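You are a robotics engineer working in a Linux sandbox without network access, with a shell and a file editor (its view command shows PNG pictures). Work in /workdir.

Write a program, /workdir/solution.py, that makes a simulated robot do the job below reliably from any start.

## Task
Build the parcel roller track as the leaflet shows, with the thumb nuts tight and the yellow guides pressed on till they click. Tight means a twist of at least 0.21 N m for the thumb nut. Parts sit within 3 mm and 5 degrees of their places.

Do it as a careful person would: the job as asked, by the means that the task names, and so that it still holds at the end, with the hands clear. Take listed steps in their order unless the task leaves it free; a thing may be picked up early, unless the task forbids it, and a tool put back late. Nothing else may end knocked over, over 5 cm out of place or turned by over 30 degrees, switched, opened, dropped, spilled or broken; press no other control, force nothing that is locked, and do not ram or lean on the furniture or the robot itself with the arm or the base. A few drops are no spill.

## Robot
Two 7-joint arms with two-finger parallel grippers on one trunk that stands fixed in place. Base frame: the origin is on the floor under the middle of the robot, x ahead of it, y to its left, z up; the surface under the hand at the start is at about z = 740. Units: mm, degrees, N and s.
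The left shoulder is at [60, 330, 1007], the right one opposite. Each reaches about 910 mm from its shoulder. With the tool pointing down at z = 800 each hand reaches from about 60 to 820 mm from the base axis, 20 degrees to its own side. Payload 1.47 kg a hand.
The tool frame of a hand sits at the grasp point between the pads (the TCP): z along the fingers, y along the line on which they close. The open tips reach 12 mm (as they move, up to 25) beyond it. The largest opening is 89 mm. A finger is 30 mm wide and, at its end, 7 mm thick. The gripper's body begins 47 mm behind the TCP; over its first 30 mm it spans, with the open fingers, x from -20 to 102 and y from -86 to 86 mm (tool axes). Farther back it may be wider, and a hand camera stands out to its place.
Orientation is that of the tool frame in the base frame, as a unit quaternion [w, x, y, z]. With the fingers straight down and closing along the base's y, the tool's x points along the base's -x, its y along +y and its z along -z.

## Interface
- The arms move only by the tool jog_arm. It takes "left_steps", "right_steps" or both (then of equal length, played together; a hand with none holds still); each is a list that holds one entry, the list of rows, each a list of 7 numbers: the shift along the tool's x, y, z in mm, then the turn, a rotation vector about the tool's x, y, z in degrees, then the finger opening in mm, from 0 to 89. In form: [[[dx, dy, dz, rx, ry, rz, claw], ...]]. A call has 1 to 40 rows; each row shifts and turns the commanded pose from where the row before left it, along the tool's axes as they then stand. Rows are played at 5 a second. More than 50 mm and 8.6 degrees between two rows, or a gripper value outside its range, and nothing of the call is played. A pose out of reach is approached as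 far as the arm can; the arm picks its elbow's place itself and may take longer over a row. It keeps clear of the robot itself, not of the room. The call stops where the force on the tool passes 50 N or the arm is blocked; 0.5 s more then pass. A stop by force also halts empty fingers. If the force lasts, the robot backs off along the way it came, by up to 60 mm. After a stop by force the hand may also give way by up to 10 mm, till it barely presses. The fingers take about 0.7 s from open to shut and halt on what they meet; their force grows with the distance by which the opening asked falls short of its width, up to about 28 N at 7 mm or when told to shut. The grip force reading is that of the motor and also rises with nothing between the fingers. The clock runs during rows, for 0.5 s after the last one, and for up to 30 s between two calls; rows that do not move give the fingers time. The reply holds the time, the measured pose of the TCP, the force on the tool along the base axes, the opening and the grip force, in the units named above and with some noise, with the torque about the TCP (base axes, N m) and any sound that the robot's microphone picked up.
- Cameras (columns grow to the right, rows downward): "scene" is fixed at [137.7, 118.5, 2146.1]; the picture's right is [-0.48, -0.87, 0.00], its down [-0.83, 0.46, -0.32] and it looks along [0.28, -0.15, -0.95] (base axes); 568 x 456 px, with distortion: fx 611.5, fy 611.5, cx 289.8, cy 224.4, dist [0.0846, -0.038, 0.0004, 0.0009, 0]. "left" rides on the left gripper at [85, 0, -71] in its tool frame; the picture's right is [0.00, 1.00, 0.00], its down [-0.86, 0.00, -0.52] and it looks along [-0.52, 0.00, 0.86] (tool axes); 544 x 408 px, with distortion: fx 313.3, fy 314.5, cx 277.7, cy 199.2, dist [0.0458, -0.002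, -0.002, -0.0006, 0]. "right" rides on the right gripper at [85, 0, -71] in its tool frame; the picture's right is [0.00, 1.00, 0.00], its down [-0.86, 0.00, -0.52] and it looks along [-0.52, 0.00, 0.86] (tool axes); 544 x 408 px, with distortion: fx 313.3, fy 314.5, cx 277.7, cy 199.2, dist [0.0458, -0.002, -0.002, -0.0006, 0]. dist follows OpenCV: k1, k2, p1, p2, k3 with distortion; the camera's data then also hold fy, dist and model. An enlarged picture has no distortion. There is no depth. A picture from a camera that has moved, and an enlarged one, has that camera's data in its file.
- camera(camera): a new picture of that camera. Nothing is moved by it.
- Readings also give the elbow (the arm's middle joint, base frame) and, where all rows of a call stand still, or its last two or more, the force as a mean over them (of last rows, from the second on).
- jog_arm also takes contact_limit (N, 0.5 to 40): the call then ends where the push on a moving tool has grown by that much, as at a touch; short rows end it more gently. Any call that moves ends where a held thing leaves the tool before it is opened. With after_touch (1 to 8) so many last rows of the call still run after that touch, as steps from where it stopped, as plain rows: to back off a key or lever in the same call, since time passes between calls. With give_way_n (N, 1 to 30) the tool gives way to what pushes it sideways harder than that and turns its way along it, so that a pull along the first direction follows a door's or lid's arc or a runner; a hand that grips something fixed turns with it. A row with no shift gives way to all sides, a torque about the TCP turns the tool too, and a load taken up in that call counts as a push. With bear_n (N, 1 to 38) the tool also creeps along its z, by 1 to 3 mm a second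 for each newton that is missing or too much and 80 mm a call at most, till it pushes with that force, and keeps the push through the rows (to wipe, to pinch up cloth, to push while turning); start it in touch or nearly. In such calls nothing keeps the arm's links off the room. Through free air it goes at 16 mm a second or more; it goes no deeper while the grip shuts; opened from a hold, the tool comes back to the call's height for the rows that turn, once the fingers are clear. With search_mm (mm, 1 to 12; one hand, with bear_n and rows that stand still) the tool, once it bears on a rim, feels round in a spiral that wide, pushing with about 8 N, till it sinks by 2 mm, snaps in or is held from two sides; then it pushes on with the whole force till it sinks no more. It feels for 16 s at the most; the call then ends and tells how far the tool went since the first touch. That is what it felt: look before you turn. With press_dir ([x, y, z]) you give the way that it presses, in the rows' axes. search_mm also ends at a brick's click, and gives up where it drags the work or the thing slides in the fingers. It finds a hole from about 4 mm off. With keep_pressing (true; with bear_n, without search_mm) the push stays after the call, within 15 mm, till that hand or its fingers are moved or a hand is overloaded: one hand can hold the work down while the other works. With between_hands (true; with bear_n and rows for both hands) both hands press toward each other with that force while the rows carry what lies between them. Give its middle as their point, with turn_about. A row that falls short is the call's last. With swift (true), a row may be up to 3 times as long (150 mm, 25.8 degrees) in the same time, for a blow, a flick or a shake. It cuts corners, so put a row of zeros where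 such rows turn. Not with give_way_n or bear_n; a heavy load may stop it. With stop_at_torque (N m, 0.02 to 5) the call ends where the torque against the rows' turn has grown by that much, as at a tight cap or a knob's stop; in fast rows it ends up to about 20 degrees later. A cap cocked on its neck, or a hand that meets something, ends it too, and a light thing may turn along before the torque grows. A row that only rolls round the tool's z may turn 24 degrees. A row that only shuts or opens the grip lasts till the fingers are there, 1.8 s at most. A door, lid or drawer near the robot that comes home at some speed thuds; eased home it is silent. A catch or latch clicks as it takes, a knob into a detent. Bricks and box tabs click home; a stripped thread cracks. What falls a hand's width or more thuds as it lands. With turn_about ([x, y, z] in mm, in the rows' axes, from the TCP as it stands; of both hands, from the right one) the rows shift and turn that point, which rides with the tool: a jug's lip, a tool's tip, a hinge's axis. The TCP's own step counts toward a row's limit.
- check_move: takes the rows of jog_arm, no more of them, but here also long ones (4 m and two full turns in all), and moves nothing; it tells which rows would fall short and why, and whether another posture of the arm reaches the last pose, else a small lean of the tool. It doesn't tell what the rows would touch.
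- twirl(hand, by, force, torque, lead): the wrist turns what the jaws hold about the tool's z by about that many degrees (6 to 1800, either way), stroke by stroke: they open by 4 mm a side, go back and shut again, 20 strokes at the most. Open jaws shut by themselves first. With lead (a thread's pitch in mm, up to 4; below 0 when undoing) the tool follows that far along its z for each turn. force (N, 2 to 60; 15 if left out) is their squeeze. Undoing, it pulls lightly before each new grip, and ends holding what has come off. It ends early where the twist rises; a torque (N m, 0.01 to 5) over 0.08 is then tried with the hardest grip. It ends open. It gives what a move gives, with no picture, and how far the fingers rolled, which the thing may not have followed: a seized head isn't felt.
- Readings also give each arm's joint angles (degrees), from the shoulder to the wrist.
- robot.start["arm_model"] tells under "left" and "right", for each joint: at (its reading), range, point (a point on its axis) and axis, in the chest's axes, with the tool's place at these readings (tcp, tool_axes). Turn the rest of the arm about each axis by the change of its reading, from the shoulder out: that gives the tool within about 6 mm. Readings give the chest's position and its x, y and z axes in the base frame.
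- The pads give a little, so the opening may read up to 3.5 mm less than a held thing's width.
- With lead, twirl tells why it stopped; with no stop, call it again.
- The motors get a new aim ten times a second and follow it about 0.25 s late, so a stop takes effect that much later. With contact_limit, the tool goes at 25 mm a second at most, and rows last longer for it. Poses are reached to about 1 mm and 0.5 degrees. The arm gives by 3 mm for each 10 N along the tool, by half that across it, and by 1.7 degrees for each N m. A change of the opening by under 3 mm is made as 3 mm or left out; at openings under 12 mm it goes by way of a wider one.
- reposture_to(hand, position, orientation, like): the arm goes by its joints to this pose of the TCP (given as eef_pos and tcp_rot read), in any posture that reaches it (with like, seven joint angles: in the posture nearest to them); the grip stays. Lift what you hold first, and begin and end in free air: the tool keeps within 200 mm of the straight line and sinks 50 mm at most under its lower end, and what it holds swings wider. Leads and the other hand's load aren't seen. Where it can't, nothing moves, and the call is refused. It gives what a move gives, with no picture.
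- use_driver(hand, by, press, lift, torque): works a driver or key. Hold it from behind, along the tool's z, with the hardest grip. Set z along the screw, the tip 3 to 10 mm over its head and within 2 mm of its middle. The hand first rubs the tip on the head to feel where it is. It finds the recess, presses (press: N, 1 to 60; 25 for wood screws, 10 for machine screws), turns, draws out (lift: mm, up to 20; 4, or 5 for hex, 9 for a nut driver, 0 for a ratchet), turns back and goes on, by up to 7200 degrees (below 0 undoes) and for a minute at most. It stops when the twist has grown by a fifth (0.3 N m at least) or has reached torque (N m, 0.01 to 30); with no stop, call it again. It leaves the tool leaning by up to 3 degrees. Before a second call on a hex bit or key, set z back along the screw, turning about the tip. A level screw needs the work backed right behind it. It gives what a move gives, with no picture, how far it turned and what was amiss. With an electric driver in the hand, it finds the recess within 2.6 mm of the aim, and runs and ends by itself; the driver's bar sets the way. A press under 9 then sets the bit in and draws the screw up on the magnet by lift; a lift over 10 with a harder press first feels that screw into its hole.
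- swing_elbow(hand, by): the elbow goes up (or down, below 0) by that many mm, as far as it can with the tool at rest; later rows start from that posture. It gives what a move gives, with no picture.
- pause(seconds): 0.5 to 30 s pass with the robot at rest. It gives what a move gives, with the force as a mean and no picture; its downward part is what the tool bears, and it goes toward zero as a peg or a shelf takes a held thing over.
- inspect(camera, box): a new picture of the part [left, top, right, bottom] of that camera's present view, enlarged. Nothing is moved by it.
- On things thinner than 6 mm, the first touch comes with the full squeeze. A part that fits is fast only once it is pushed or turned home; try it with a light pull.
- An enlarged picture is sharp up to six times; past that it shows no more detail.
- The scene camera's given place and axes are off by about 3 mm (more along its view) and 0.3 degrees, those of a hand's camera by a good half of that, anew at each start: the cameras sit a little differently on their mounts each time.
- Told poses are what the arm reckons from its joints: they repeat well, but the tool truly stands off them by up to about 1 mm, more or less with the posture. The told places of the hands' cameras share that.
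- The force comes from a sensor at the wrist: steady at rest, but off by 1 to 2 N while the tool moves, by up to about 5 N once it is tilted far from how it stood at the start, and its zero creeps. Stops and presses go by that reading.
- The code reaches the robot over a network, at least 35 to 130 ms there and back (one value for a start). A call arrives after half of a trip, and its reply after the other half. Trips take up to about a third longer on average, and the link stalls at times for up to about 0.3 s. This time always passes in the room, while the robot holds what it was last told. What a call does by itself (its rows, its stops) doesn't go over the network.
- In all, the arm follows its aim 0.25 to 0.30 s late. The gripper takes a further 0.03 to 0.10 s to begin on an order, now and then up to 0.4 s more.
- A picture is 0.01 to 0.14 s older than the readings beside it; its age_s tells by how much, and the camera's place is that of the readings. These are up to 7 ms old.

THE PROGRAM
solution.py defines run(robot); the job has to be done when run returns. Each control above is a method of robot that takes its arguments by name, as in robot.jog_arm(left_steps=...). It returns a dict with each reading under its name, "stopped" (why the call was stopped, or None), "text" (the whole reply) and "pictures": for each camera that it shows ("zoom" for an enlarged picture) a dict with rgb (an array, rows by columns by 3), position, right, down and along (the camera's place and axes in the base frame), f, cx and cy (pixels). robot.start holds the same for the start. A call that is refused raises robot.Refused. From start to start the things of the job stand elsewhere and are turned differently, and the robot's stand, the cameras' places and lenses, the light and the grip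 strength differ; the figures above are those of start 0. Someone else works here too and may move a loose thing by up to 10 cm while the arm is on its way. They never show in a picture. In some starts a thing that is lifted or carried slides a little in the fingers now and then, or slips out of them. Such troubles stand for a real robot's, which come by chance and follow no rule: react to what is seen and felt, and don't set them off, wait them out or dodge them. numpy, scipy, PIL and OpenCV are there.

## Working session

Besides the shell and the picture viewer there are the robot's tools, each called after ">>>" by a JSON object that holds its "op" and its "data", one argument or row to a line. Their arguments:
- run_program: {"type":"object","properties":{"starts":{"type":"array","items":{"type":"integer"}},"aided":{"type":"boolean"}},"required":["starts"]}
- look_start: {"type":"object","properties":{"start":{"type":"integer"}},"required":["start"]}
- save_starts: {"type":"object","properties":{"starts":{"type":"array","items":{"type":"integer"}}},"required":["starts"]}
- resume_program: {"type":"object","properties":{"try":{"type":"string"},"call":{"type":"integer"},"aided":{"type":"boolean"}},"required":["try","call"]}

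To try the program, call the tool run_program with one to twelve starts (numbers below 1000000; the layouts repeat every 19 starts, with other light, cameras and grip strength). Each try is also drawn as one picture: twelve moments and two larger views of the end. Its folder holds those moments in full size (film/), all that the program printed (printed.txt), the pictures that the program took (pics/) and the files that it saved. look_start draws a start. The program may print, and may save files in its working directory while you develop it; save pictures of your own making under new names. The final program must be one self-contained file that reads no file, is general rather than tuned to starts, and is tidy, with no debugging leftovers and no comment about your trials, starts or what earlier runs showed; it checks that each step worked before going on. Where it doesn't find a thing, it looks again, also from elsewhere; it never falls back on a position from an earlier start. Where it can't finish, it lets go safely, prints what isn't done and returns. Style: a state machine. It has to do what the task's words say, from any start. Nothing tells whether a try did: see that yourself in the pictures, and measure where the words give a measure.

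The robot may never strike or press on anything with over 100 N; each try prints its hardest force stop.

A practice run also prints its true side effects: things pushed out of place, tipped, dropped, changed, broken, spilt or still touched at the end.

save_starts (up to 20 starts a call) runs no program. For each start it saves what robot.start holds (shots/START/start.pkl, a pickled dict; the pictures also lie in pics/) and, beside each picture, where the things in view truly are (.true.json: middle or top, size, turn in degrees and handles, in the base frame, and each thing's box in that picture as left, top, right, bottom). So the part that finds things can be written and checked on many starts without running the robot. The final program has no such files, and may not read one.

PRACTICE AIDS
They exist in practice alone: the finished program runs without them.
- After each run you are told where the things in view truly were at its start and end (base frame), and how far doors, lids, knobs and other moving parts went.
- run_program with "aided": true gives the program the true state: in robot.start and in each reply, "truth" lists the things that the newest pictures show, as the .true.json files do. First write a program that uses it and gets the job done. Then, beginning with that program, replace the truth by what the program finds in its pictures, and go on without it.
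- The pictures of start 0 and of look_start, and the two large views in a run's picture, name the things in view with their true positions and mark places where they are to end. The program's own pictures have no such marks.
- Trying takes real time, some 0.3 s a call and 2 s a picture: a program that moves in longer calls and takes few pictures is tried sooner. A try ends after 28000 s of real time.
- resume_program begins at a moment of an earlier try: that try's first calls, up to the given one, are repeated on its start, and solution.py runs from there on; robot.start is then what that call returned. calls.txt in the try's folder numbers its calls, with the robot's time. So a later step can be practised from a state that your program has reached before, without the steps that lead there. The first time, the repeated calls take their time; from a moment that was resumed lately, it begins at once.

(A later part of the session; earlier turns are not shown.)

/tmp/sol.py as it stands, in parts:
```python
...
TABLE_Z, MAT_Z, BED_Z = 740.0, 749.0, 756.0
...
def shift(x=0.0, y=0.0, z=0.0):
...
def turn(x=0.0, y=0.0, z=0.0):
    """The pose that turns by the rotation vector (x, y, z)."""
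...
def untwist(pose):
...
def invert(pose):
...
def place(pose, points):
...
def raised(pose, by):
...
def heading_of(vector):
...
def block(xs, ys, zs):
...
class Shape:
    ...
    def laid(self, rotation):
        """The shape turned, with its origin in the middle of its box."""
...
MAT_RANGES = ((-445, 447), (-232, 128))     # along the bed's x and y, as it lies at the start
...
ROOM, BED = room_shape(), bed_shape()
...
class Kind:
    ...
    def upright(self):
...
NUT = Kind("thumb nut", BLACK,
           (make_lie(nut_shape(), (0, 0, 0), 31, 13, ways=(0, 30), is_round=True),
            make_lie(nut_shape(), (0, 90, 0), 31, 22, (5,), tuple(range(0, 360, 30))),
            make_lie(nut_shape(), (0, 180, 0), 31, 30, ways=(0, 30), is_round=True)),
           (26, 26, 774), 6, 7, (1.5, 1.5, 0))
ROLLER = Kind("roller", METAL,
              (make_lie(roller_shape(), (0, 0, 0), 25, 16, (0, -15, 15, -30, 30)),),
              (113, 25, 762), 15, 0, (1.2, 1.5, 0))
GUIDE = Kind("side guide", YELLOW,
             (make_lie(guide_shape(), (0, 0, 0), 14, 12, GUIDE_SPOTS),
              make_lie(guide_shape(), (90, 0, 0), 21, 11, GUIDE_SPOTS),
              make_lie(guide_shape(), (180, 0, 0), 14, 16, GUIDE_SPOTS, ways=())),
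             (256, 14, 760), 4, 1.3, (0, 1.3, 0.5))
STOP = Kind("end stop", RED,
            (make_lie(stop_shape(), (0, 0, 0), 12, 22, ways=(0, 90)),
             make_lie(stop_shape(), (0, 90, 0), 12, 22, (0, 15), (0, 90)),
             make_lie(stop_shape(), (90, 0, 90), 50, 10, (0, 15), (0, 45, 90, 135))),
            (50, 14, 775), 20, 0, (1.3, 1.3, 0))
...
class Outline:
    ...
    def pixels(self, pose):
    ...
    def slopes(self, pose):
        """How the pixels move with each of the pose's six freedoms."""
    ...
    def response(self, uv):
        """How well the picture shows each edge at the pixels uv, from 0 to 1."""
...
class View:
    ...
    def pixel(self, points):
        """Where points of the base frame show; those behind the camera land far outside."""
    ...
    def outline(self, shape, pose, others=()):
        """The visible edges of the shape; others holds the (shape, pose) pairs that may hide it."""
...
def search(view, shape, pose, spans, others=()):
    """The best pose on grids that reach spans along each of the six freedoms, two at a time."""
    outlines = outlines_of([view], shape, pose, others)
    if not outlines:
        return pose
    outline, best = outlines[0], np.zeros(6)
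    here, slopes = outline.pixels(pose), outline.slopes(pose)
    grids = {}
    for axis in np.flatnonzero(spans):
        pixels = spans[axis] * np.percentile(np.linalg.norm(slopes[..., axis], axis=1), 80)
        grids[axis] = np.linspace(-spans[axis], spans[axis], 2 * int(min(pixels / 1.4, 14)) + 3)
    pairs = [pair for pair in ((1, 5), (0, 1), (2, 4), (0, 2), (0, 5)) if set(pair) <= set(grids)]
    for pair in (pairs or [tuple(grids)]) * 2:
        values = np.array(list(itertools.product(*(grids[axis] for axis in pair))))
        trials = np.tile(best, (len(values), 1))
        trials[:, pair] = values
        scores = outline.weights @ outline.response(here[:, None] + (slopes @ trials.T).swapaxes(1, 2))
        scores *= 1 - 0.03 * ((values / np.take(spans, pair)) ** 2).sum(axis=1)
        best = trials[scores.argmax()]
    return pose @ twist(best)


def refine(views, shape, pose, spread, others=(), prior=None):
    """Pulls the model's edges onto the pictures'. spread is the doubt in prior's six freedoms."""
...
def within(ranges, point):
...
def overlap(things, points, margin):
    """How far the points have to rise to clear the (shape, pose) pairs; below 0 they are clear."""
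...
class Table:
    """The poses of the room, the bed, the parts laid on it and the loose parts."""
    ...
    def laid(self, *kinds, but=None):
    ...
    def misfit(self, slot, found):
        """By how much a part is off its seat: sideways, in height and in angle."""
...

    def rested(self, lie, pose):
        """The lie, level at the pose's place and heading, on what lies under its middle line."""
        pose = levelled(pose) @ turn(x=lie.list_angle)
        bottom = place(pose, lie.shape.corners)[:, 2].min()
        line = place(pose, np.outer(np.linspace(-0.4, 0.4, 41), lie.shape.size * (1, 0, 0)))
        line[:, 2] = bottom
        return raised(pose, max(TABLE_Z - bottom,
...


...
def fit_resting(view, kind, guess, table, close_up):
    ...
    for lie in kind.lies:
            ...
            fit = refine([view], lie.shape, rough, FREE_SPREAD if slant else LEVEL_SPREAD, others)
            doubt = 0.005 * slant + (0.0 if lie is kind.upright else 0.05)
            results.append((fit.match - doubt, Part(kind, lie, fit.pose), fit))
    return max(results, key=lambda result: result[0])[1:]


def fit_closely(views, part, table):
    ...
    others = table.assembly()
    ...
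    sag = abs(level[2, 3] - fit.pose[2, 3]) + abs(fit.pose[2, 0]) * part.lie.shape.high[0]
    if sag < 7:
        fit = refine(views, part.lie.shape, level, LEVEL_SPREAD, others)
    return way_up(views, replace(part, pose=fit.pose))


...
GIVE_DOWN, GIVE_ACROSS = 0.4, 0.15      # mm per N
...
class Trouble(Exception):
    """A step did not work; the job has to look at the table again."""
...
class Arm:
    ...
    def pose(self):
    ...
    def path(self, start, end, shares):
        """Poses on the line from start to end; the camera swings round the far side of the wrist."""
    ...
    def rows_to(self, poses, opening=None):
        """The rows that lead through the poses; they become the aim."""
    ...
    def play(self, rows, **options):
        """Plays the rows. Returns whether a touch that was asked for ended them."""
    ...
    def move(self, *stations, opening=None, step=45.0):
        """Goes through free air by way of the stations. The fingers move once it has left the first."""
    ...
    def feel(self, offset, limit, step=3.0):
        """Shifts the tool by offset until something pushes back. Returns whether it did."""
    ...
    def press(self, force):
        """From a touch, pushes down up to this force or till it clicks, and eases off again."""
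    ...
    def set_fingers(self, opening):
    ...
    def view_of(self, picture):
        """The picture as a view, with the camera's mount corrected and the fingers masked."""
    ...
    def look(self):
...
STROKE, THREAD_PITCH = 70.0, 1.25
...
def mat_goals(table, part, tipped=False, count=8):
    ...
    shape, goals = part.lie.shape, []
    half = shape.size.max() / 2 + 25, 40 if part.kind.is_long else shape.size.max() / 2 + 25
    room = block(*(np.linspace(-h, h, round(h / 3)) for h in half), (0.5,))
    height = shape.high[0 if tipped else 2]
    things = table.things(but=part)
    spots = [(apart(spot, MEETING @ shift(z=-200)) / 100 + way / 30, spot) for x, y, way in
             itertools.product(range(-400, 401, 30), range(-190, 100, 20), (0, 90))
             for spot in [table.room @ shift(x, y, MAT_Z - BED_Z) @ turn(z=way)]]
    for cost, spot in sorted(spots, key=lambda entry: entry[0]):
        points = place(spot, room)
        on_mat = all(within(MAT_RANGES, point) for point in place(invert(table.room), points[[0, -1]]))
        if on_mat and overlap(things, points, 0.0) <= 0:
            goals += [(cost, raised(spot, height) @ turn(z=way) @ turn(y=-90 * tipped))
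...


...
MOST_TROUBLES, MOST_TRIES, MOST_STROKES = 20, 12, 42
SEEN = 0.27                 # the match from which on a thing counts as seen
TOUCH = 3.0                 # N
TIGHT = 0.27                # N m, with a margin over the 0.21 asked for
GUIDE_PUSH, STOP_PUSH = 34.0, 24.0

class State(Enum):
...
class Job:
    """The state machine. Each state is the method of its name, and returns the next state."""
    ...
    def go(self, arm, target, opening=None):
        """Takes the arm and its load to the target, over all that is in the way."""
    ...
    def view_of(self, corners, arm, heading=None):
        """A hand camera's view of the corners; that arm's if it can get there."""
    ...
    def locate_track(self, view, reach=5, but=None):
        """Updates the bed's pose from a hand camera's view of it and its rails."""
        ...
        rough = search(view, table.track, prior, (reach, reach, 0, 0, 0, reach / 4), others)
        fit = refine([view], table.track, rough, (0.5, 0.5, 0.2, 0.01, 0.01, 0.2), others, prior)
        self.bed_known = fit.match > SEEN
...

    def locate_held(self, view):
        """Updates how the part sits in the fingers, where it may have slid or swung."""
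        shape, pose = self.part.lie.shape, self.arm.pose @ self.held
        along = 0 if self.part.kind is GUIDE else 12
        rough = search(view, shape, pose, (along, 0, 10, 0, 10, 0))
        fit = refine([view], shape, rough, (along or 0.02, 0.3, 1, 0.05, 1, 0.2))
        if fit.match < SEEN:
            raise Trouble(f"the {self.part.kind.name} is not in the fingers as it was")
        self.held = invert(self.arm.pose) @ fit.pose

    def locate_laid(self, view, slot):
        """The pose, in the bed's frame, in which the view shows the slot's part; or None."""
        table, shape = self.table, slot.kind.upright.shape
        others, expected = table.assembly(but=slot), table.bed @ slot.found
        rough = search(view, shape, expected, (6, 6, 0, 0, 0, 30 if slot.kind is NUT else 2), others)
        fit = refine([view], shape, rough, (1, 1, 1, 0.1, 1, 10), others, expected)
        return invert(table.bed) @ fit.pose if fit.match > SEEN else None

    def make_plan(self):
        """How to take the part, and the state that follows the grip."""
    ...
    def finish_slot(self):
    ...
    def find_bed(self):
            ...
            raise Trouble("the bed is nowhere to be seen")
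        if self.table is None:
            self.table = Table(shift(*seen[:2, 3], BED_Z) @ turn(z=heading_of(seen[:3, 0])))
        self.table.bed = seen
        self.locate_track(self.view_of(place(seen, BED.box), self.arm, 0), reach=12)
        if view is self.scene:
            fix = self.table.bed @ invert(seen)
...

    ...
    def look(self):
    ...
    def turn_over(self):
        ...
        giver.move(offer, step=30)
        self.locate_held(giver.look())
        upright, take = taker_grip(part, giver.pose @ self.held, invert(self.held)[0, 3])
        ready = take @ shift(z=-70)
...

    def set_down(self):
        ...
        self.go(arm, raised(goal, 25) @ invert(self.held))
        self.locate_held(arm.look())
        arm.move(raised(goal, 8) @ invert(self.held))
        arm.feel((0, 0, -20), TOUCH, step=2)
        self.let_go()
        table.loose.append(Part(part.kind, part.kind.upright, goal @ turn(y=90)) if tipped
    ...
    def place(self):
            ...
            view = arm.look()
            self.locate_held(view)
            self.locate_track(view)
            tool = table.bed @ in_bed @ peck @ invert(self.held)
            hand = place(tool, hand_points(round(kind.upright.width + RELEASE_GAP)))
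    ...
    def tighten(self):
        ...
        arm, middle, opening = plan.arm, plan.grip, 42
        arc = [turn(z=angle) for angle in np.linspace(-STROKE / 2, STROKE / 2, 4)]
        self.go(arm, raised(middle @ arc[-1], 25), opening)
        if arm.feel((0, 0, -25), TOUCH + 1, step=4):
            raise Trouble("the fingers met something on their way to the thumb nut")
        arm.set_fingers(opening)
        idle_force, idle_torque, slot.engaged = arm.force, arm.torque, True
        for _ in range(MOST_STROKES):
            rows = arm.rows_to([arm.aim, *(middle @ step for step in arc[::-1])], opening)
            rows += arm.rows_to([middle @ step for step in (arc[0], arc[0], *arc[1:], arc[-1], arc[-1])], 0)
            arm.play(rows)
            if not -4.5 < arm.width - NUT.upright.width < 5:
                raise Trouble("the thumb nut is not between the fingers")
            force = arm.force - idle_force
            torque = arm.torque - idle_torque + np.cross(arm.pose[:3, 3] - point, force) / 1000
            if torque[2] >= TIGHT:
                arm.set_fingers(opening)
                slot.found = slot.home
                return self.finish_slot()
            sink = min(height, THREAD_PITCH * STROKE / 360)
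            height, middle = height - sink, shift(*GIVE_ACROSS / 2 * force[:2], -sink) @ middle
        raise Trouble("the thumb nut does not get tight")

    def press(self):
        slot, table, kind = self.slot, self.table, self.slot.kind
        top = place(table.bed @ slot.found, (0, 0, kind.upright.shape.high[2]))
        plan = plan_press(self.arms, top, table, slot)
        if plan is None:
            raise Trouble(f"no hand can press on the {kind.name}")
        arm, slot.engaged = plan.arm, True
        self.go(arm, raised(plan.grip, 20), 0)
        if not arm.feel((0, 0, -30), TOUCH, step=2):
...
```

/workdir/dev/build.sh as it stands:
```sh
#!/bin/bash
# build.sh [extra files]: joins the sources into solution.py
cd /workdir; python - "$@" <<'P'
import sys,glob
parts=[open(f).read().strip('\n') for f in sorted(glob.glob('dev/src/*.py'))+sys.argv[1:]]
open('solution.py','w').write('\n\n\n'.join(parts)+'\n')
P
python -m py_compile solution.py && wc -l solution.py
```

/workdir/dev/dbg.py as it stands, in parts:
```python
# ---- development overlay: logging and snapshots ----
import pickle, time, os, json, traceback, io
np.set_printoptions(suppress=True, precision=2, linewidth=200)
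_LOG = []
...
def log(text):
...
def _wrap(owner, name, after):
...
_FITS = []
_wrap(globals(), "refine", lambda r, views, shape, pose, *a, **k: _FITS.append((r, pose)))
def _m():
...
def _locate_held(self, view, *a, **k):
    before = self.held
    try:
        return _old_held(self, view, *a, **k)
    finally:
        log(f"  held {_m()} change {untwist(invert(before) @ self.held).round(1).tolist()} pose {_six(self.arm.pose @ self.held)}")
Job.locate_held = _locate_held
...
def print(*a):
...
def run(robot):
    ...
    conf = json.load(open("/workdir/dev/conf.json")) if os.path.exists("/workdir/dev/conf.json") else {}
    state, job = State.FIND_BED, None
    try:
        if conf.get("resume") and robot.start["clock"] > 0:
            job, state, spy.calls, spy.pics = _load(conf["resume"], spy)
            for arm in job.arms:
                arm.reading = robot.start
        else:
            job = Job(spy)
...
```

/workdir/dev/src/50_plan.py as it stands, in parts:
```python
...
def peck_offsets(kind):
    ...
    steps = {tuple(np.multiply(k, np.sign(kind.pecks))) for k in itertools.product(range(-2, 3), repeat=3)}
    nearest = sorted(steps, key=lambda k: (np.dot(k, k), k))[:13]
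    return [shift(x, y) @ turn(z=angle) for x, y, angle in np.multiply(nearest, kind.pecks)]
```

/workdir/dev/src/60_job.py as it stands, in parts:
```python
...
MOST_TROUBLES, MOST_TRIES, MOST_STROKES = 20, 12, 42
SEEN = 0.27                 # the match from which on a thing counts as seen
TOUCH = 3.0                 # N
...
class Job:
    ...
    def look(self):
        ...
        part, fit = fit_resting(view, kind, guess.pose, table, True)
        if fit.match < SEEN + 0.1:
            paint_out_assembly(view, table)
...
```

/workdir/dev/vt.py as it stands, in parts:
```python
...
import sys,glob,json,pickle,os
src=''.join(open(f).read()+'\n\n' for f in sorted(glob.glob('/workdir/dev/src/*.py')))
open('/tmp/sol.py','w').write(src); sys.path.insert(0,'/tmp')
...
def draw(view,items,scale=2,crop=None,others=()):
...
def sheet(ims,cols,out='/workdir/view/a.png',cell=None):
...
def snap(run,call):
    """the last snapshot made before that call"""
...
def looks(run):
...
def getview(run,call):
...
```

```bash
cd /workdir; cat > dev/ed.py <<'E'
import glob
def sub(old,new,count=1):
    hits=[p for p in glob.glob('/workdir/dev/src/*.py')+['/workdir/dev/dbg.py'] if old in open(p).read()]
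    assert len(hits)==1,(hits,old[:80])
    s=open(hits[0]).read(); assert count==0 or s.count(old)==count,(s.count(old),old[:80])
    open(hits[0],'w').write(s.replace(old,new))
def between(start,end,new):
    hits=[p for p in glob.glob('/workdir/dev/src/*.py') if start in open(p).read()]
    assert len(hits)==1,(hits,start)
    s=open(hits[0]).read(); a=s.index(start); b=s.index(end,a+len(start)) if end else len(s)
    open(hits[0],'w').write(s[:a]+new+s[b:])
E
python - <<'E'
import sys; sys.path.insert(0,'/workdir/dev')
from ed import *
sub('''    here, slopes = outline.pixels(pose), outline.slopes(pose)
    grids = {}
''','''    slopes, grids = outline.slopes(pose), {}
''')
sub('''        scores = outline.weights @ outline.response(here[:, None] + (slopes @ trials.T).swapaxes(1, 2))
''','''        turns = Rotation.from_rotvec(trials[:, 3:], degrees=True).as_matrix()
        points = (turns @ outline.points.T).transpose(2, 0, 1) + trials[:, :3]
        scores = outline.weights @ outline.response(view.pixel(place(pose, points)))
''')
sub('''        fit = refine([view], table.track, rough, (0.5, 0.5, 0.2, 0.01, 0.01, 0.2), others, prior)''',
'''        spread = (reach / 3, reach / 3, 0.7, 0.01, 0.01, reach / 12)
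        fit = refine([view], table.track, rough, spread, others, prior)''')
between('    def locate_held(self, view):','    def locate_laid','''    def locate_held(self, view):
        """Updates how the part sits in the fingers, where it may have slid or swung.

        Returns whether the view shows it there.
        """
        lie, tool, fits = self.part.lie, self.arm.pose, []
        along = 0 if self.part.kind is GUIDE else 12
        spread = (along / 4 or 0.02, 0.3, 1, 0.05, 1, 0.2)
        for way in lie.ways if lie.is_round else (0,):
            kept = refine([view], lie.shape, tool @ self.held @ turn(z=way), spread)
            rough = search(view, lie.shape, kept.pose, (along, 0, 12, 0, 10, 0))
            slid = refine([view], lie.shape, rough, spread)
            fits += [(kept.match + 0.1, kept, way), (slid.match, slid, way)]
        _, fit, way = max(fits, key=lambda entry: entry[0])
        if fit.match > SEEN:
            self.held = invert(tool) @ fit.pose @ turn(z=-way)
        return fit.match > SEEN

''')
sub('''        self.locate_held(giver.look())
''','''        if not self.locate_held(giver.look()):
            raise Trouble(f"the {part.kind.name} is not in the fingers as it was")
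''')
sub('''        self.locate_held(arm.look())
        arm.move(raised(goal, 8) @ invert(self.held))
        arm.feel((0, 0, -20), TOUCH, step=2)
''','''        above = 8 if self.locate_held(arm.look()) else 25
        arm.move(raised(goal, above) @ invert(self.held))
        arm.feel((0, 0, -above - 12), TOUCH, step=2)
''')
sub('''            self.locate_held(view)
            self.locate_track(view)
''','''            if not self.locate_held(view):
                raise Trouble(f"the {kind.name} is not in the fingers as it was")
            self.locate_track(view)
''')
sub('''            doubt = 0.005 * slant + (0.0 if lie is kind.upright else 0.05)
''','''            doubt = 0.005 * slant + 0.05 * (lie is not kind.upright)
            doubt += slant and table.is_sunk(lie.shape, fit.pose)
''')
sub('''    if sag < 7:
''','''    if sag < 7 or table.is_sunk(part.lie.shape, fit.pose):
''')
sub('''    def rested(self, lie, pose):''','''    def is_sunk(self, shape, pose):
        return overlap([(ROOM, self.room), (BED, self.bed)], place(pose, shape.corners), 0.0) > 5

    def rested(self, lie, pose):''')
between('    half = shape.size.max() / 2 + 25','    height = shape.high[0','''    reach = shape.size.max() / 2
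    half = (reach + 8, 40) if part.kind.is_long else (reach + 25, reach + 25)
    room = block(*(np.linspace(-h, h, round(h / 3)) for h in half), (0.5,))
    foot = room[[0, -1]].clip(-100, 100)
''')
sub('''        points = place(spot, room)
        on_mat = all(within(MAT_RANGES, point) for point in place(invert(table.room), points[[0, -1]]))
        if on_mat and overlap(things, points, 0.0) <= 0:''','''        on_mat = all(within(MAT_RANGES, point) for point in place(invert(table.room) @ spot, foot))
        if on_mat and overlap(things, place(spot, room), 0.0) <= 0:''')
sub('itertools.product(range(-400, 401, 30), range(-190, 100, 20), (0, 90))','itertools.product(range(-400, 401, 15), range(-190, 100, 20), (0, 90))')
sub('''        if self.table is None:
            self.table = Table(shift(*seen[:2, 3], BED_Z) @ turn(z=heading_of(seen[:3, 0])))
        self.table.bed = seen
        self.locate_track(self.view_of(place(seen, BED.box), self.arm, 0), reach=12)
''','''        first = self.table is None
        if first:
            self.table = Table(shift(*seen[:2, 3], BED_Z) @ turn(z=heading_of(seen[:3, 0])))
        self.table.bed = seen
        self.locate_track(self.view_of(place(seen, BED.box), self.arm, 0), reach=12)
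        if first:
            self.table.room = raised(self.table.bed, BED_Z - self.table.bed[2, 3])
''')
between('        idle_force, idle_torque, slot.engaged','    def press(self):','''        idle_force, idle_torque, slot.engaged = arm.force, arm.torque, True
        stroke, strokes = STROKE, 0
        while strokes < MOST_STROKES:
            rows = []
            for _ in range(3 if height > 1.5 else 1):
                sink = min(height, THREAD_PITCH * stroke / 360)
                height, middle, strokes = height - sink, raised(middle, -sink), strokes + 1
                arc = [middle @ turn(z=angle) for angle in np.linspace(0, stroke, 4) - STROKE / 2]
                back = [middle @ turn(z=angle) for angle in np.linspace(turned, 0, 4)[1:] - STROKE / 2]
                rows += arm.rows_to([arm.aim, *back], opening) + arm.rows_to([*arc, arc[-1]], 0)
                turned = stroke
            arm.play(rows + arm.rows_to([arm.aim]))
            if not -4.5 < arm.width - NUT.upright.width < 5:
                raise Trouble("the thumb nut is not between the fingers")
            force = arm.force - idle_force
            torque = (arm.torque - idle_torque + np.cross(arm.pose[:3, 3] - point, force) / 1000)[2]
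            if torque >= TIGHT:
                arm.set_fingers(opening)
                slot.found = slot.home
                return self.finish_slot()
            stroke = min(STROKE, (TIGHT + 0.1 - torque) / TORQUE_RISE + 8)
            middle = shift(*GIVE_ACROSS / 2 * force[:2]) @ middle
        raise Trouble("the thumb nut does not get tight")

''')
sub('''        arc = [turn(z=angle) for angle in np.linspace(-STROKE / 2, STROKE / 2, 4)]
        self.go(arm, raised(middle @ arc[-1], 25), opening)
''','''        self.go(arm, raised(middle @ turn(z=-STROKE / 2), 25), opening)
''')
sub("        stroke, strokes = STROKE, 0\n","        stroke, turned, strokes = STROKE, 0.0, 0\n")
sub("GUIDE_PUSH, STOP_PUSH = 34.0, 24.0","TORQUE_RISE = 0.0045         # N m per degree, once a thumb nut bears on its rail\nGUIDE_PUSH, STOP_PUSH = 34.0, 24.0")
sub('''import pickle, time, os, json, traceback, io
''','''import pickle, time, os, json, traceback, io, warnings
warnings.simplefilter("ignore")
''')
sub('''    state, job = State.FIND_BED, None
''','''    state, job = State.FIND_BED, None
    if conf.get("skip_tighten"):
        def _skip(self):
            self.reviewed.add(NUT)
            return self.finish_slot()
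        Job.tighten = _skip
''')
sub('''_wrap(globals(), "refine", lambda r, views, shape, pose, *a, **k: _FITS.append((r, pose)))''','''_wrap(globals(), "refine", lambda r, views, shape, pose, *a, **k: _FITS.append((r, pose)))''')
sub('''    before = self.held
    try:''','''    before, n = self.held, len(_FITS)
    try:''')
sub('''log(f"  held {_m()} change''','''log(f"  held {[round(f.match, 2) for f, _ in _FITS[n:]]} change''')
E
cat > /tmp/h3.py <<'E'
import sys,time; sys.path.insert(0,'/workdir/dev')
from vt import *
import sol
F=[]; old=sol.refine
def rf(*a,**k):
    r=old(*a,**k); F.append(r); return r
sol.refine=rf
for run in sys.argv[1:]:
  for call,l in looks(run).items():
    job,state=snap(run,call)
    if job.held is None: continue
    v=getview(run,call); T=v.tool; q=Rotation.from_matrix(T[:3,:3]).as_quat()
    job.arm.reading={**job.arm.reading,job.arm.side+'_eef_pos':T[:3,3],job.arm.side+'_tcp_rot':[q[3],*q[:3]]}
    b=job.held; F.clear(); t=time.time(); ok=job.locate_held(v)
    print(call,job.part.kind.name,ok,[round(f.match,2) for f in F],untwist(invert(b)@job.held).round(1),round(time.time()-t,2))
E
python /tmp/h3.py 018_start0 018_start3
```

```text
23 rail True [0.68, 0.68] [-0.9  0.5 -0.2 -0.   0.2  0.1] 0.09
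27 rail True [0.68, 0.68] [-0.7  0.7  0.2 -0.   0.9  0.2] 0.08
31 rail True [0.63, 0.65] [-0.4  0.3 -0.  -0.   2.1  0.1] 0.08
35 rail True [0.53, 0.71] [-1.   0.5 -0.3 -0.  -1.   0.1] 0.07
39 rail True [0.23, 0.69] [-1.4  0.7 -0.  -0.  -5.   0.2] 0.07
53 rail True [0.61, 0.62] [-0.9  0.6 -0.2 -0.   0.1  0.2] 0.07
77 rail True [0.75, 0.75] [-0.9  0.4  0.5 -0.   0.2  0.1] 0.07
81 rail True [0.74, 0.74] [-1.   0.4  0.6 -0.  -0.2  0.1] 0.08
85 rail True [0.74, 0.74] [-0.8  0.5  0.5  0.  -0.2  0.1] 0.08
89 rail True [0.74, 0.75] [-1.   0.5  0.4  0.  -0.2  0.1] 0.07
106 thumb nut True [0.64, 0.65, 0.39, 0.41] [-0.2  0.2 -0.3  0.   0.2  0. ] 0.1
157 thumb nut True [0.62, 0.66, 0.37, 0.36] [ 0.3  0.4  0.1  0.  -0.1  0. ] 0.1
208 thumb nut True [0.73, 0.75, 0.26, 0.29] [ 1.1 -0.2  0.6 -0.   0.3  0. ] 0.09
258 thumb nut True [0.41, 0.46, 0.65, 0.67] [-0.6 -0.2  0.2  0.3 -0.6  0. ] 0.1
260 thumb nut True [0.46, 0.48, 0.68, 0.7] [-0.6 -0.2  0.2  0.3 -0.5  0. ] 0.1
273 thumb nut True [0.4, 0.42, 0.61, 0.64] [ 0.3 -0.   0.2 -0.1  0.3  0. ] 0.1
23 rail True [0.81, 0.81] [-0.9  0.5  0.2 -0.   0.2  0.1] 0.07
27 rail True [0.8, 0.83] [-0.7  0.4  0.2 -0.  -1.7  0.1] 0.07
31 rail True [0.81, 0.83] [-0.4  0.  -0.  -0.  -2.1 -0. ] 0.07
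45 rail True [0.67, 0.67] [-0.   0.3  0.7  0.   0.2  0. ] 0.08
61 thumb nut True [0.69, 0.69, 0.37, 0.36] [ 0.  -0.  -0.   0.  -0.2  0. ] 0.1
111 thumb nut True [0.42, 0.49, 0.68, 0.69] [ 0.5  0.2  0.5 -0.2  0.3  0. ] 0.11
115 thumb nut True [0.44, 0.44, 0.65, 0.66] [ 0.3  0.   0.2 -0.1  0.2  0. ] 0.11
166 thumb nut True [0.66, 0.67, 0.36, 0.38] [-0.4  0.   0.3 -0.  -0.1  0. ] 0.1
216 thumb nut True [0.43, 0.5, 0.67, 0.69] [ 0.1 -0.1  0.4 -0.1  0.2  0. ] 0.1
218 thumb nut True [0.4, 0.29, 0.52, 0.51] [ 0.6  0.4  0.8  0.3 -0.5 -0. ] 0.09
231 thumb nut True [0.43, 0.47, 0.66, 0.68] [-0.6 -0.1  0.   0.1 -0.2  0. ] 0.1
235 thumb nut True [0.41, 0.46, 0.65, 0.66] [-0.4 -0.1  0.3  0.2 -0.3  0. ] 0.1
262 thumb nut False [0.18, 0.27, 0.17, 0.18] [0. 0. 0. 0. 0. 0.] 0.1
264 thumb nut True [0.17, 0.24, 0.28, 0.33] [-0.5 -0.5 -0.8  0.  -0.  -0. ] 0.1
289 thumb nut True [0.19, 0.21, 0.08, 0.31] [ 1.   0.5 -3.1  1.2 -2.1  0. ] 0.1
```

```bash
cd /workdir; python - <<'E'
import sys; sys.path.insert(0,'/workdir/dev')
from ed import *
sub('''        if fit.match > SEEN:
            self.held = invert(tool) @ fit.pose @ turn(z=-way)
        return fit.match > SEEN
''','''        if fit.match > PLAINLY_SEEN:
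            self.held = invert(tool) @ fit.pose @ turn(z=-way)
        return fit.match > PLAINLY_SEEN
''')
sub("SEEN = 0.27                 # the match from which on a thing counts as seen","SEEN, PLAINLY_SEEN = 0.27, 0.37     # how well a model has to match a picture")
sub("if fit.match < SEEN + 0.1:","if fit.match < PLAINLY_SEEN:")
sub("key=lambda k: (np.dot(k, k), k))[:13]","key=lambda k: (np.square(k) @ (0.8, 0.9, 1), k))[:13]")
E
echo '{"troubles": 6, "skip_tighten": true, "clock": 750}' > dev/conf.json; dev/build.sh dev/dbg.py
```

```text
1976 solution.py
```

>>> {"op": "run_program", "data": {
  "starts": [9,4,11,1],
  "aided": true
}}

```text
start 9: the program ran to its end; ended at 514 s after 356 calls; force stops 0; side effects: none; picture: runs/019_start9/film.png
truly, at the start (base frame, mm): notched rail middle [535.0, -355.0, 766.0], turned 0.0 degrees; notched rail middle [535.0, -415.0, 766.0], turned 0.0 degrees; steel roller middle [623.0, 120.0, 761.0], turned -90.0 degrees; steel roller middle [447.0, 120.0, 761.0], turned -90.0 degrees; steel roller middle [623.0, 178.0, 761.0], turned -90.0 degrees; steel roller middle [447.0, 178.0, 761.0], turned -90.0 degrees; steel roller middle [623.0, 236.0, 761.0], turned -90.0 degrees; steel roller middle [447.0, 236.0, 761.0], turned -90.0 degrees; steel roller middle [623.0, 294.0, 761.0], turned -90.0 degrees; end stop middle [420.0, -260.0, 780.0], turned -90.0 degrees; side guide middle [535.0, -475.0, 759.0], turned 0.0 degrees; side guide middle [571.0, -531.0, 759.0], turned 6.0 degrees; thumb nut middle [357.0, 17.0, 767.0], turned 73.0 degrees; thumb nut middle [710.0, 31.0, 767.0], turned 6.0 degrees; thumb nut middle [386.0, -307.0, 767.0], turned 36.0 degrees; thumb nut middle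 [360.0, -178.0, 767.0], turned -70.0 degrees
truly, at the end (base frame, mm): notched rail middle [651.0, -120.0, 773.0], turned 90.0 degrees; notched rail middle [519.0, -121.0, 773.0], turned 90.0 degrees; steel roller middle [584.0, -45.0, 778.0], turned -90.0 degrees; steel roller middle [585.0, -121.0, 778.0], turned -90.0 degrees; steel roller middle [585.0, -234.0, 778.0], turned -90.0 degrees; steel roller middle [586.0, -197.0, 778.0], turned -90.0 degrees; steel roller middle [585.0, -159.0, 778.0], turned -90.0 degrees; steel roller middle [585.0, -7.0, 778.0], turned -90.0 degrees; steel roller middle [584.0, -83.0, 778.0], turned -90.0 degrees; end stop middle [420.0, -260.0, 780.0], turned -90.0 degrees; side guide middle [519.0, -121.0, 797.0], turned 90.0 degrees; side guide middle [651.0, -120.0, 796.0], turned 90.0 degrees; thumb nut middle [519.0, 32.0, 786.0], turned 92.0 degrees; thumb nut middle [651.0, 32.0, 786.0], turned 0.0 degrees; thumb nut middle [651.0, -272.0, 786.0], turned 29.0 degrees; thumb nut middle [519.0, -272.0, 786.0], turned -90.0 degrees
Trouble in CHECK: the bed is not where it was
Trouble in CHECK: the bed is not where it was
Trouble in CHECK: the bed is not where it was
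Trouble in CHECK: the bed is not where it was
Trouble in CHECK: the bed is not where it was
Trouble in CHECK: the bed is not where it was
t=514 calls=356 pics=147 cpu=61 troubles=6 done=xxxxxxxxxxxxxx.. ['a thumb nut may have left its place', 'a thumb nut may have left its place', 'a thumb nut may have left its place', 'a thumb nut may have left its place']

start 4: the program ran to its end; ended at 514 s after 335 calls; force stops 0; side effects: none; picture: runs/019_start4/film.png
truly, at the start (base frame, mm): notched rail middle [585.0, -305.0, 766.0], turned 0.0 degrees; notched rail middle [659.0, -372.0, 766.0], turned 2.0 degrees; steel roller middle [673.0, 170.0, 761.0], turned -90.0 degrees; steel roller middle [497.0, 170.0, 761.0], turned -90.0 degrees; steel roller middle [673.0, 228.0, 761.0], turned -90.0 degrees; steel roller middle [497.0, 228.0, 761.0], turned -90.0 degrees; steel roller middle [673.0, 286.0, 761.0], turned -90.0 degrees; steel roller middle [497.0, 286.0, 761.0], turned -90.0 degrees; steel roller middle [673.0, 344.0, 761.0], turned -90.0 degrees; end stop middle [470.0, -210.0, 780.0], turned -90.0 degrees; side guide middle [585.0, -425.0, 759.0], turned 0.0 degrees; side guide middle [566.0, -543.0, 747.0], turned 3.0 degrees; thumb nut middle [513.0, 119.0, 767.0], turned 65.0 degrees; thumb nut middle [407.0, 1.0, 767.0], turned 70.0 degrees; thumb nut middle [426.0, -71.0, 767.0], turned -87.0 degrees; thumb nut middle [503.0, -63.0, 767.0], turned -88.0 degrees
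truly, at the end (base frame, mm): notched rail middle [569.0, -71.0, 773.0], turned 90.0 degrees; notched rail middle [701.0, -70.0, 773.0], turned 90.0 degrees; steel roller middle [636.0, -185.0, 778.0], turned -90.0 degrees; steel roller middle [635.0, -147.0, 778.0], turned -90.0 degrees; steel roller middle [634.0, -108.0, 778.0], turned -90.0 degrees; steel roller middle [635.0, -70.0, 778.0], turned -90.0 degrees; steel roller middle [634.0, -32.0, 778.0], turned -90.0 degrees; steel roller middle [635.0, 6.0, 778.0], turned -90.0 degrees; steel roller middle [634.0, 44.0, 778.0], turned -90.0 degrees; end stop middle [470.0, -210.0, 780.0], turned -90.0 degrees; side guide middle [701.0, -70.0, 796.0], turned 90.0 degrees; side guide middle [566.0, -547.0, 747.0], turned 4.0 degrees; thumb nut middle [701.0, 82.0, 786.0], turned 59.0 degrees; thumb nut middle [569.0, 82.0, 786.0], turned 91.0 degrees; thumb nut middle [569.0, -222.0, 786.0], turned -90.0 degrees; thumb nut middle [701.0, -222.0, 786.0], turned -90.0 degrees
Trouble in GRIP: the fingers met something on their way to the side guide
Trouble in GRIP: the fingers met something on their way to the side guide
Trouble in GRIP: the fingers met something on their way to the side guide
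Trouble in GRIP: the fingers met something on their way to the side guide
Trouble in GRIP: the fingers met something on their way to the side guide
Trouble in GRIP: the fingers shut to 20.8 mm on the side guide
t=514 calls=335 pics=131 cpu=57 troubles=6 done=xxxxxxxxxxxxxx.. ['a thumb nut may have left its place', 'a thumb nut may have left its place', 'a thumb nut may have left its place', 'a thumb nut may have left its place']

start 11: the program ran to its end; ended at 580 s after 365 calls; force stops 0; side effects: none; picture: runs/019_start11/film.png
truly, at the start (base frame, mm): notched rail middle [635.0, -305.0, 766.0], turned 0.0 degrees; notched rail middle [635.0, -365.0, 766.0], turned 0.0 degrees; steel roller middle [723.0, 170.0, 761.0], turned -90.0 degrees; steel roller middle [547.0, 170.0, 761.0], turned -90.0 degrees; steel roller middle [723.0, 228.0, 761.0], turned -90.0 degrees; steel roller middle [547.0, 228.0, 761.0], turned -90.0 degrees; steel roller middle [723.0, 286.0, 761.0], turned -90.0 degrees; steel roller middle [547.0, 286.0, 761.0], turned -90.0 degrees; steel roller middle [723.0, 344.0, 761.0], turned -90.0 degrees; end stop middle [520.0, -210.0, 780.0], turned -90.0 degrees; side guide middle [709.0, -456.0, 759.0], turned -170.0 degrees; side guide middle [705.0, -560.0, 750.0], turned 171.0 degrees; thumb nut middle [546.0, 341.0, 767.0], turned 36.0 degrees; thumb nut middle [520.0, 2.0, 767.0], turned 90.0 degrees; thumb nut middle [494.0, 50.0, 767.0], turned -17.0 degrees; thumb nut middle [569.0, -252.0, 767.0], turned -100.0 degrees
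truly, at the end (base frame, mm): notched rail middle [752.0, -71.0, 773.0], turned 90.0 degrees; notched rail middle [619.0, -71.0, 773.0], turned 90.0 degrees; steel roller middle [685.0, -185.0, 778.0], turned -90.0 degrees; steel roller middle [686.0, -147.0, 778.0], turned -90.0 degrees; steel roller middle [686.0, -109.0, 778.0], turned -90.0 degrees; steel roller middle [684.0, -70.0, 778.0], turned -90.0 degrees; steel roller middle [685.0, -33.0, 778.0], turned -90.0 degrees; steel roller middle [686.0, 44.0, 778.0], turned -90.0 degrees; steel roller middle [685.0, 5.0, 778.0], turned -90.0 degrees; end stop middle [520.0, -210.0, 780.0], turned -90.0 degrees; side guide middle [752.0, -71.0, 796.0], turned -90.0 degrees; side guide middle [619.0, -71.0, 797.0], turned 90.0 degrees; thumb nut middle [751.0, 82.0, 786.0], turned 29.0 degrees; thumb nut middle [619.0, -222.0, 786.0], turned 89.0 degrees; thumb nut middle [619.0, 82.0, 786.0], turned -30.0 degrees; thumb nut middle [751.0, -222.0, 786.0], turned -120.0 degrees
Trouble in PLACE: the roller is not in the fingers as it was
Trouble in PLACE: the roller is not in the fingers as it was
Trouble in CHECK: the bed is not where it was
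Trouble in CHECK: the bed is not where it was
Trouble in CHECK: the bed is not where it was
Trouble in CHECK: the bed is not where it was
t=580 calls=365 pics=133 cpu=60 troubles=6 done=xxxxxxxxxxxxxx.. ['a thumb nut may have left its place', 'a thumb nut may have left its place', 'a thumb nut may have left its place', 'a thumb nut may have left its place']

start 1: the program ran to its end; ended at 332 s after 220 calls; force stops 0; side effects: none; picture: runs/019_start1/film.png
truly, at the start (base frame, mm): notched rail middle [685.0, -205.0, 766.0], turned 0.0 degrees; notched rail middle [685.0, -265.0, 766.0], turned 0.0 degrees; steel roller middle [773.0, 270.0, 761.0], turned -90.0 degrees; steel roller middle [597.0, 270.0, 761.0], turned -90.0 degrees; steel roller middle [773.0, 328.0, 761.0], turned -90.0 degrees; steel roller middle [597.0, 328.0, 761.0], turned -90.0 degrees; steel roller middle [773.0, 386.0, 761.0], turned -90.0 degrees; steel roller middle [597.0, 386.0, 761.0], turned -90.0 degrees; steel roller middle [773.0, 444.0, 761.0], turned -90.0 degrees; end stop middle [570.0, -110.0, 780.0], turned -90.0 degrees; side guide middle [685.0, -325.0, 759.0], turned 0.0 degrees; side guide middle [782.0, -353.0, 759.0], turned 180.0 degrees; thumb nut middle [586.0, 34.0, 767.0], turned 4.0 degrees; thumb nut middle [496.0, -87.0, 758.0], turned -170.0 degrees; thumb nut middle [528.0, 48.0, 767.0], turned 173.0 degrees; thumb nut middle [510.0, -17.0, 767.0], turned -161.0 degrees
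truly, at the end (base frame, mm): notched rail middle [606.0, -201.0, 766.0], turned 0.0 degrees; notched rail middle [606.0, -261.0, 766.0], turned 0.0 degrees; steel roller middle [773.0, 270.0, 761.0], turned -90.0 degrees; steel roller middle [597.0, 270.0, 761.0], turned -90.0 degrees; steel roller middle [773.0, 328.0, 761.0], turned -90.0 degrees; steel roller middle [597.0, 328.0, 761.0], turned -90.0 degrees; steel roller middle [773.0, 386.0, 761.0], turned -90.0 degrees; steel roller middle [597.0, 386.0, 761.0], turned -90.0 degrees; steel roller middle [773.0, 444.0, 761.0], turned -90.0 degrees; end stop middle [570.0, -110.0, 780.0], turned -90.0 degrees; side guide middle [685.0, -325.0, 759.0], turned 0.0 degrees; side guide middle [782.0, -353.0, 759.0], turned 180.0 degrees; thumb nut middle [586.0, 34.0, 767.0], turned 4.0 degrees; thumb nut middle [496.0, -87.0, 758.0], turned -170.0 degrees; thumb nut middle [528.0, 48.0, 767.0], turned 173.0 degrees; thumb nut middle [510.0, -17.0, 767.0], turned -161.0 degrees
Trouble in GRIP: the fingers shut to 25.3 mm on the rail
Trouble in GRIP: the fingers shut to 25.5 mm on the rail
Trouble in PLACE: the rail does not go into its place
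Trouble in PLACE: the rail does not go into its place
Trouble in GRIP: the fingers shut to 25.3 mm on the rail
Trouble in APPROACH: no hand can get at the rail
t=331 calls=220 pics=82 cpu=87 troubles=6 done=................ []
```

```bash
cd /workdir; cat > dev/sum.py <<'E'
import sys,re
# one line per placing: pecks, in-hand, misfit
for run in sys.argv[1:]:
    print(run); line=''; state=''
    for l in open(f'/workdir/runs/{run}/log.txt'):
        m=re.match(r'([A-Z_]+) call (\d+) t=(\d+) cpu=\d+ slot (\d+) (.*)',l)
        if m:
            state=m[1]
            if state=='LOOK':
                print(line); line=f' {m[4]:>2} {m[5][-5:]:5s} #{m[2]} t{m[3]}'
            elif state not in('CHOOSE','APPROACH','GRIP','PLACE','CHECK'): line+=f' {state[:4]}#{m[2]}'
        elif l.startswith('  plan') and state=='APPROACH':
            m=re.search(r'plan (\w+) (\w)\w+ cost (\S+).*tool-in-part \[(.*?)\]',l)
            if m: t=[float(x) for x in m[4].split(',')]; line+=f' {m[2]}({t[0]:.0f},{t[4]:.0f})'
        elif l.startswith('  closely'): line+=' c'+re.search(r'match (\S+)/',l)[1][1:]
        elif l.startswith('  held'):
            m=re.search(r'held (\[.*?\]) change (\[.*?\])',l); c=eval(m[2]); line+=f' H{max(eval(m[1])):.2f}({c[0]},{c[2]},{c[4]})'.replace('0.','.')
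        elif l.startswith('  track') and state!='REVIEW': line+=' T'+re.search(r'match (\S+)/',l)[1][1:]
        elif l.startswith('  laid') and state!='REVIEW':
            m=re.search(r'match (\S+)/.*?(misfit.*|NONE)',l); line+=f' L{m[1][1:]}{re.sub(" +"," ",m[2].replace("misfit ",""))}'
        elif l.startswith('PRINT'): line+=' !!'+l[6:].strip().replace('Trouble in ','')[:50]
        elif 'heard' in l: line+=' '+l[l.index('heard'):].strip()[:20].strip("']")
    print(line)
E
python dev/sum.py 019_start9 019_start11 | cut -c1-330
```

```text
019_start9
 FIND#0 T.68 SURV#14
  1 rail  #14 t12 c.61 r(-0,0) c.61 H.70(-.4,.3,.2) T.67 T.57 L.64[ 0.5 -0.1 0.1]
  2 rail  #28 t52 c.63 r(0,0) c.63 H.70(-1.0,.5,.2) T.69 T.68 L.63[0.5 0. 0. ] REVI#42
  3 b nut #44 t83 c.66 r(0,0) c.68 H.66(-.3,.0,-.1) T.66 T.68 L.73[0.2 7.1 0. ] TIGH#58
  4 b nut #58 t106 c.66 r(0,0) c.68 H.66(.2,.2,-.1) T.74 T.65 L.83[0.1 7.5 0.1] TIGH#72
  5 b nut #72 t128 c.62 l(-3,-10) c.64 H.80(.5,.6,.3) T.70 T.57 L.76[0.1 7.4 0. ] TIGH#87
  6 b nut #87 t152 c.69 l(-0,0) c.71 H.66(.5,.2,.2) T.71 T.48 L.80[0.2 7.4 0.1] TIGH#101
  7 oller #101 t173 c.39
  7 oller #104 t182 c.37
  7 oller #106 t184 c.35 r(-37,-20) c.33 H.48(-1.2,-.8,-4.3) T.74 H.45(.1,-.1,-.1) T.67 T.66 L.38[ 0.4 -0.1 0.5]
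  8 oller #124 t212 c.33 r(0,0) c.37 H.61(-.0,.4,-.5) T.55 T.61 L.45[ 0.6 -0.4 0.5]
  9 oller #138 t235 c.37 l(-3,-10) c.35 H.53(.5,-.0,-.5) T.47 T.61 L.45[ 0.5 -0.4 0.6]
 10 oller #153 t262 c.47
 10 oller #155 t266 c.39 r(0,0) c.42 H.55(.4,.6,-.5) T.53 T.57 L.43[ 0.6 -0.4 0.5]
 11 oller #170 t292 c.38 l(0,0) c.40 H.57(.4,.3,-.6) T.54 T.61 L.44[ 0.5 -0.5 0.6] SURV#185
 12 oller #198 t329 c.38 l(0,0) c.42 H.61(-.1,.6,-.6) T.51 T.59 L.44[ 0.5 -0.5 0.6]
 13 oller #212 t355 c.41 l(0,0) c.43 H.62(.6,.4,-.6) T.54 T.59 L.43[ 0.5 -0.4 0.6] REVI#226
 14 guide #228 t379 c.61 r(-0,0) c.53 H.66(.0,-.2,.2) T.47 T.43 L.62[1. 1. 0.2] PRES#243 heard: snap
 15 guide #252 t420 c.63 r(0,0) c.53 H.62(.0,-.2,.3) T.34 T.26 !!CHECK: the bed is not where it was RECO#266 FIND#268 T.63 SURV#282 T.25 !!CHECK: the bed is not where it was RECO#284 FIND#286 T.65 SURV#300 T.25 !!CHECK: the bed is not where it was RECO#302 FIND#304 T.63 SURV#318 T.24 !!CHECK: the bed is not where it was RECO#320
019_start11
 FIND#0 T.69 SURV#14
  1 rail  #14 t13 c.54 r(-7,-20) c.55 H.76(-.8,-.3,-.3) T.71 T.58 L.53[ 0.2 -0.5 0.3]
  2 rail  #28 t55 c.54 r(-0,0) c.59 H.60(-1.0,-.5,.2) T.72 T.62 L.69[ 0.7 -0. 0. ] REVI#42
  3 b nut #44 t86 c.69 r(-3,-10) c.63 H.54(.3,.0,.6) T.72 T.59 L.81[0.4 7. 0. ] TIGH#58
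  4 b nut #58 t108 c.67 r(0,0) c.68 H.66(.2,-.6,.5) T.71 T.55 L.77[0. 6.9 0. ] TIGH#72
  5 b nut #72 t131 c.68 l(3,-10) c.61 H.68(-.0,.4,.2) T.69 T.57 L.76[0.1 7.1 0. ] TIGH#87
  6 b nut #87 t157 c.69 l(-0,0) c.70 H.70(.1,.6,.3) T.65 T.56 L.74[0.3 7.4 0.1] TIGH#101
  7 oller #101 t177 c.39 l(-40,-30) c.45 H.50(-.2,-.6,-.3) T.70 T.69 L.60[0.2 0.2 0.2]
  8 oller #115 t200 c.38 r(-15,0) c.36 H.51(-.0,.2,-.5) T.64 T.51 L.36[ 0.7 -0.2 0.4]
  9 oller #130 t229 c.36
  9 oller #132 t233 c.36 l(-37,-20) c.39 H.49(-.4,-.1,-.2) T.54 T.55 L.43[ 0.8 -0.1 0.5]
 10 oller #147 t261 c.42
 10 oller #149 t265 c.41 l(-33,-10) c.39 H.62(1.5,.3,.0) T.63 T.55 L.43[1.4 0.2 0.3]
 11 oller #163 t286 c.40 l(-3,-10) c.43 H.45(-.3,.4,.5) T.50 T.59 L.43[0.9 0.2 0.1]
 12 oller #177 t308 c.39 l(-30,0) c.44 H.37(.0,.0,.0) !!PLACE: the roller is not in the fingers as it was SET_#186 H.24(.0,.0,.0)
 12 oller #192 t336 c.35 l(-30,0) c.45 H.34(.0,.0,.0) !!PLACE: the roller is not in the fingers as it was SET_#201 H.58(.4,1.3,-.8)
 12 oller #207 t361 c.41 l(-30,0) c.44 H.45(.9,.6,-.2) T.57 T.56 L.45[0.8 0.1 0.3] SURV#221
 13 oller #234 t390 c.38 l(0,0) c.44 H.49(.9,.7,-.6) T.57 T.56 L.43[0.3 0.4 0.3] REVI#248
 14 guide #250 t418 c.58 r(-10,-30) c.56 H.64(.0,-.1,.1) T.34 T.36 L.52[0.6 0.9 0.3] PRES#265 heard: snap
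 15 guide #275 t461 c.42 r(-75,0) c.25 TURN#282 H.37(-.0,-.6,-3.2) SET_#291 H.25(.0,.0,.0)
 15 guide #297 t508 c.71 l(-0,0) c.59 H.59(.0,.2,-.2) T.32 T.15 !!CHECK: the bed is not where it was RECO#311 FIND#313 T.63 SURV#327 T.25 !!CHECK: the bed is not where it was RECO#329 FIND#331 T.66 SURV#345 T.25 !!CHECK: the bed is not where it was RECO#347 FIND#349 T.66 SURV#363 T.25 !!CHECK: the bed is not where it was
```

```bash
cd /workdir; cat > /tmp/v.py <<'E'
import sys; sys.path.insert(0,'/workdir/dev')
from vt import *
ims=[]
for a in sys.argv[1:]:
    run,call=a.split(':'); call=int(call); v=getview(run,call); job,state=snap(run,call); tb=job.table
    others=tb.laid(NUT,ROLLER,GUIDE,STOP)
    if job.held is not None: others.append((job.part.lie.shape,v.tool@job.held))
    f=refine([v],tb.track,tb.bed,(2,2,.7,.01,.01,.4),others); print(a,f.match,f.amount)
    ims.append(draw(v,[(tb.track,f.pose)],1.5,others=others))
sheet(ims,2)
E
python /tmp/v.py 019_start9:266 019_start9:284 019_start11:311 019_start11:259
```

```text
019_start9:266 0.49749236968152427 108.82808093626723
019_start9:284 0.49645925868630375 121.16570649743734
019_start11:311 0.44458950227665406 79.85460593439365Traceback (most recent call last):
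  File "/tmp/v.py", line 5, in <module>
    run,call=a.split(':'); call=int(call); v=getview(run,call); job,state=snap(run,call); tb=job.table
                                             ~~~~~~~^^^^^^^^^^
  File "/workdir/dev/vt.py", line 64, in getview
    l=looks(run)[call]; v=View(load(l['file'])); v.pose=l['pose']
      ~~~~~~~~~~^^^^^^
KeyError: 259
```

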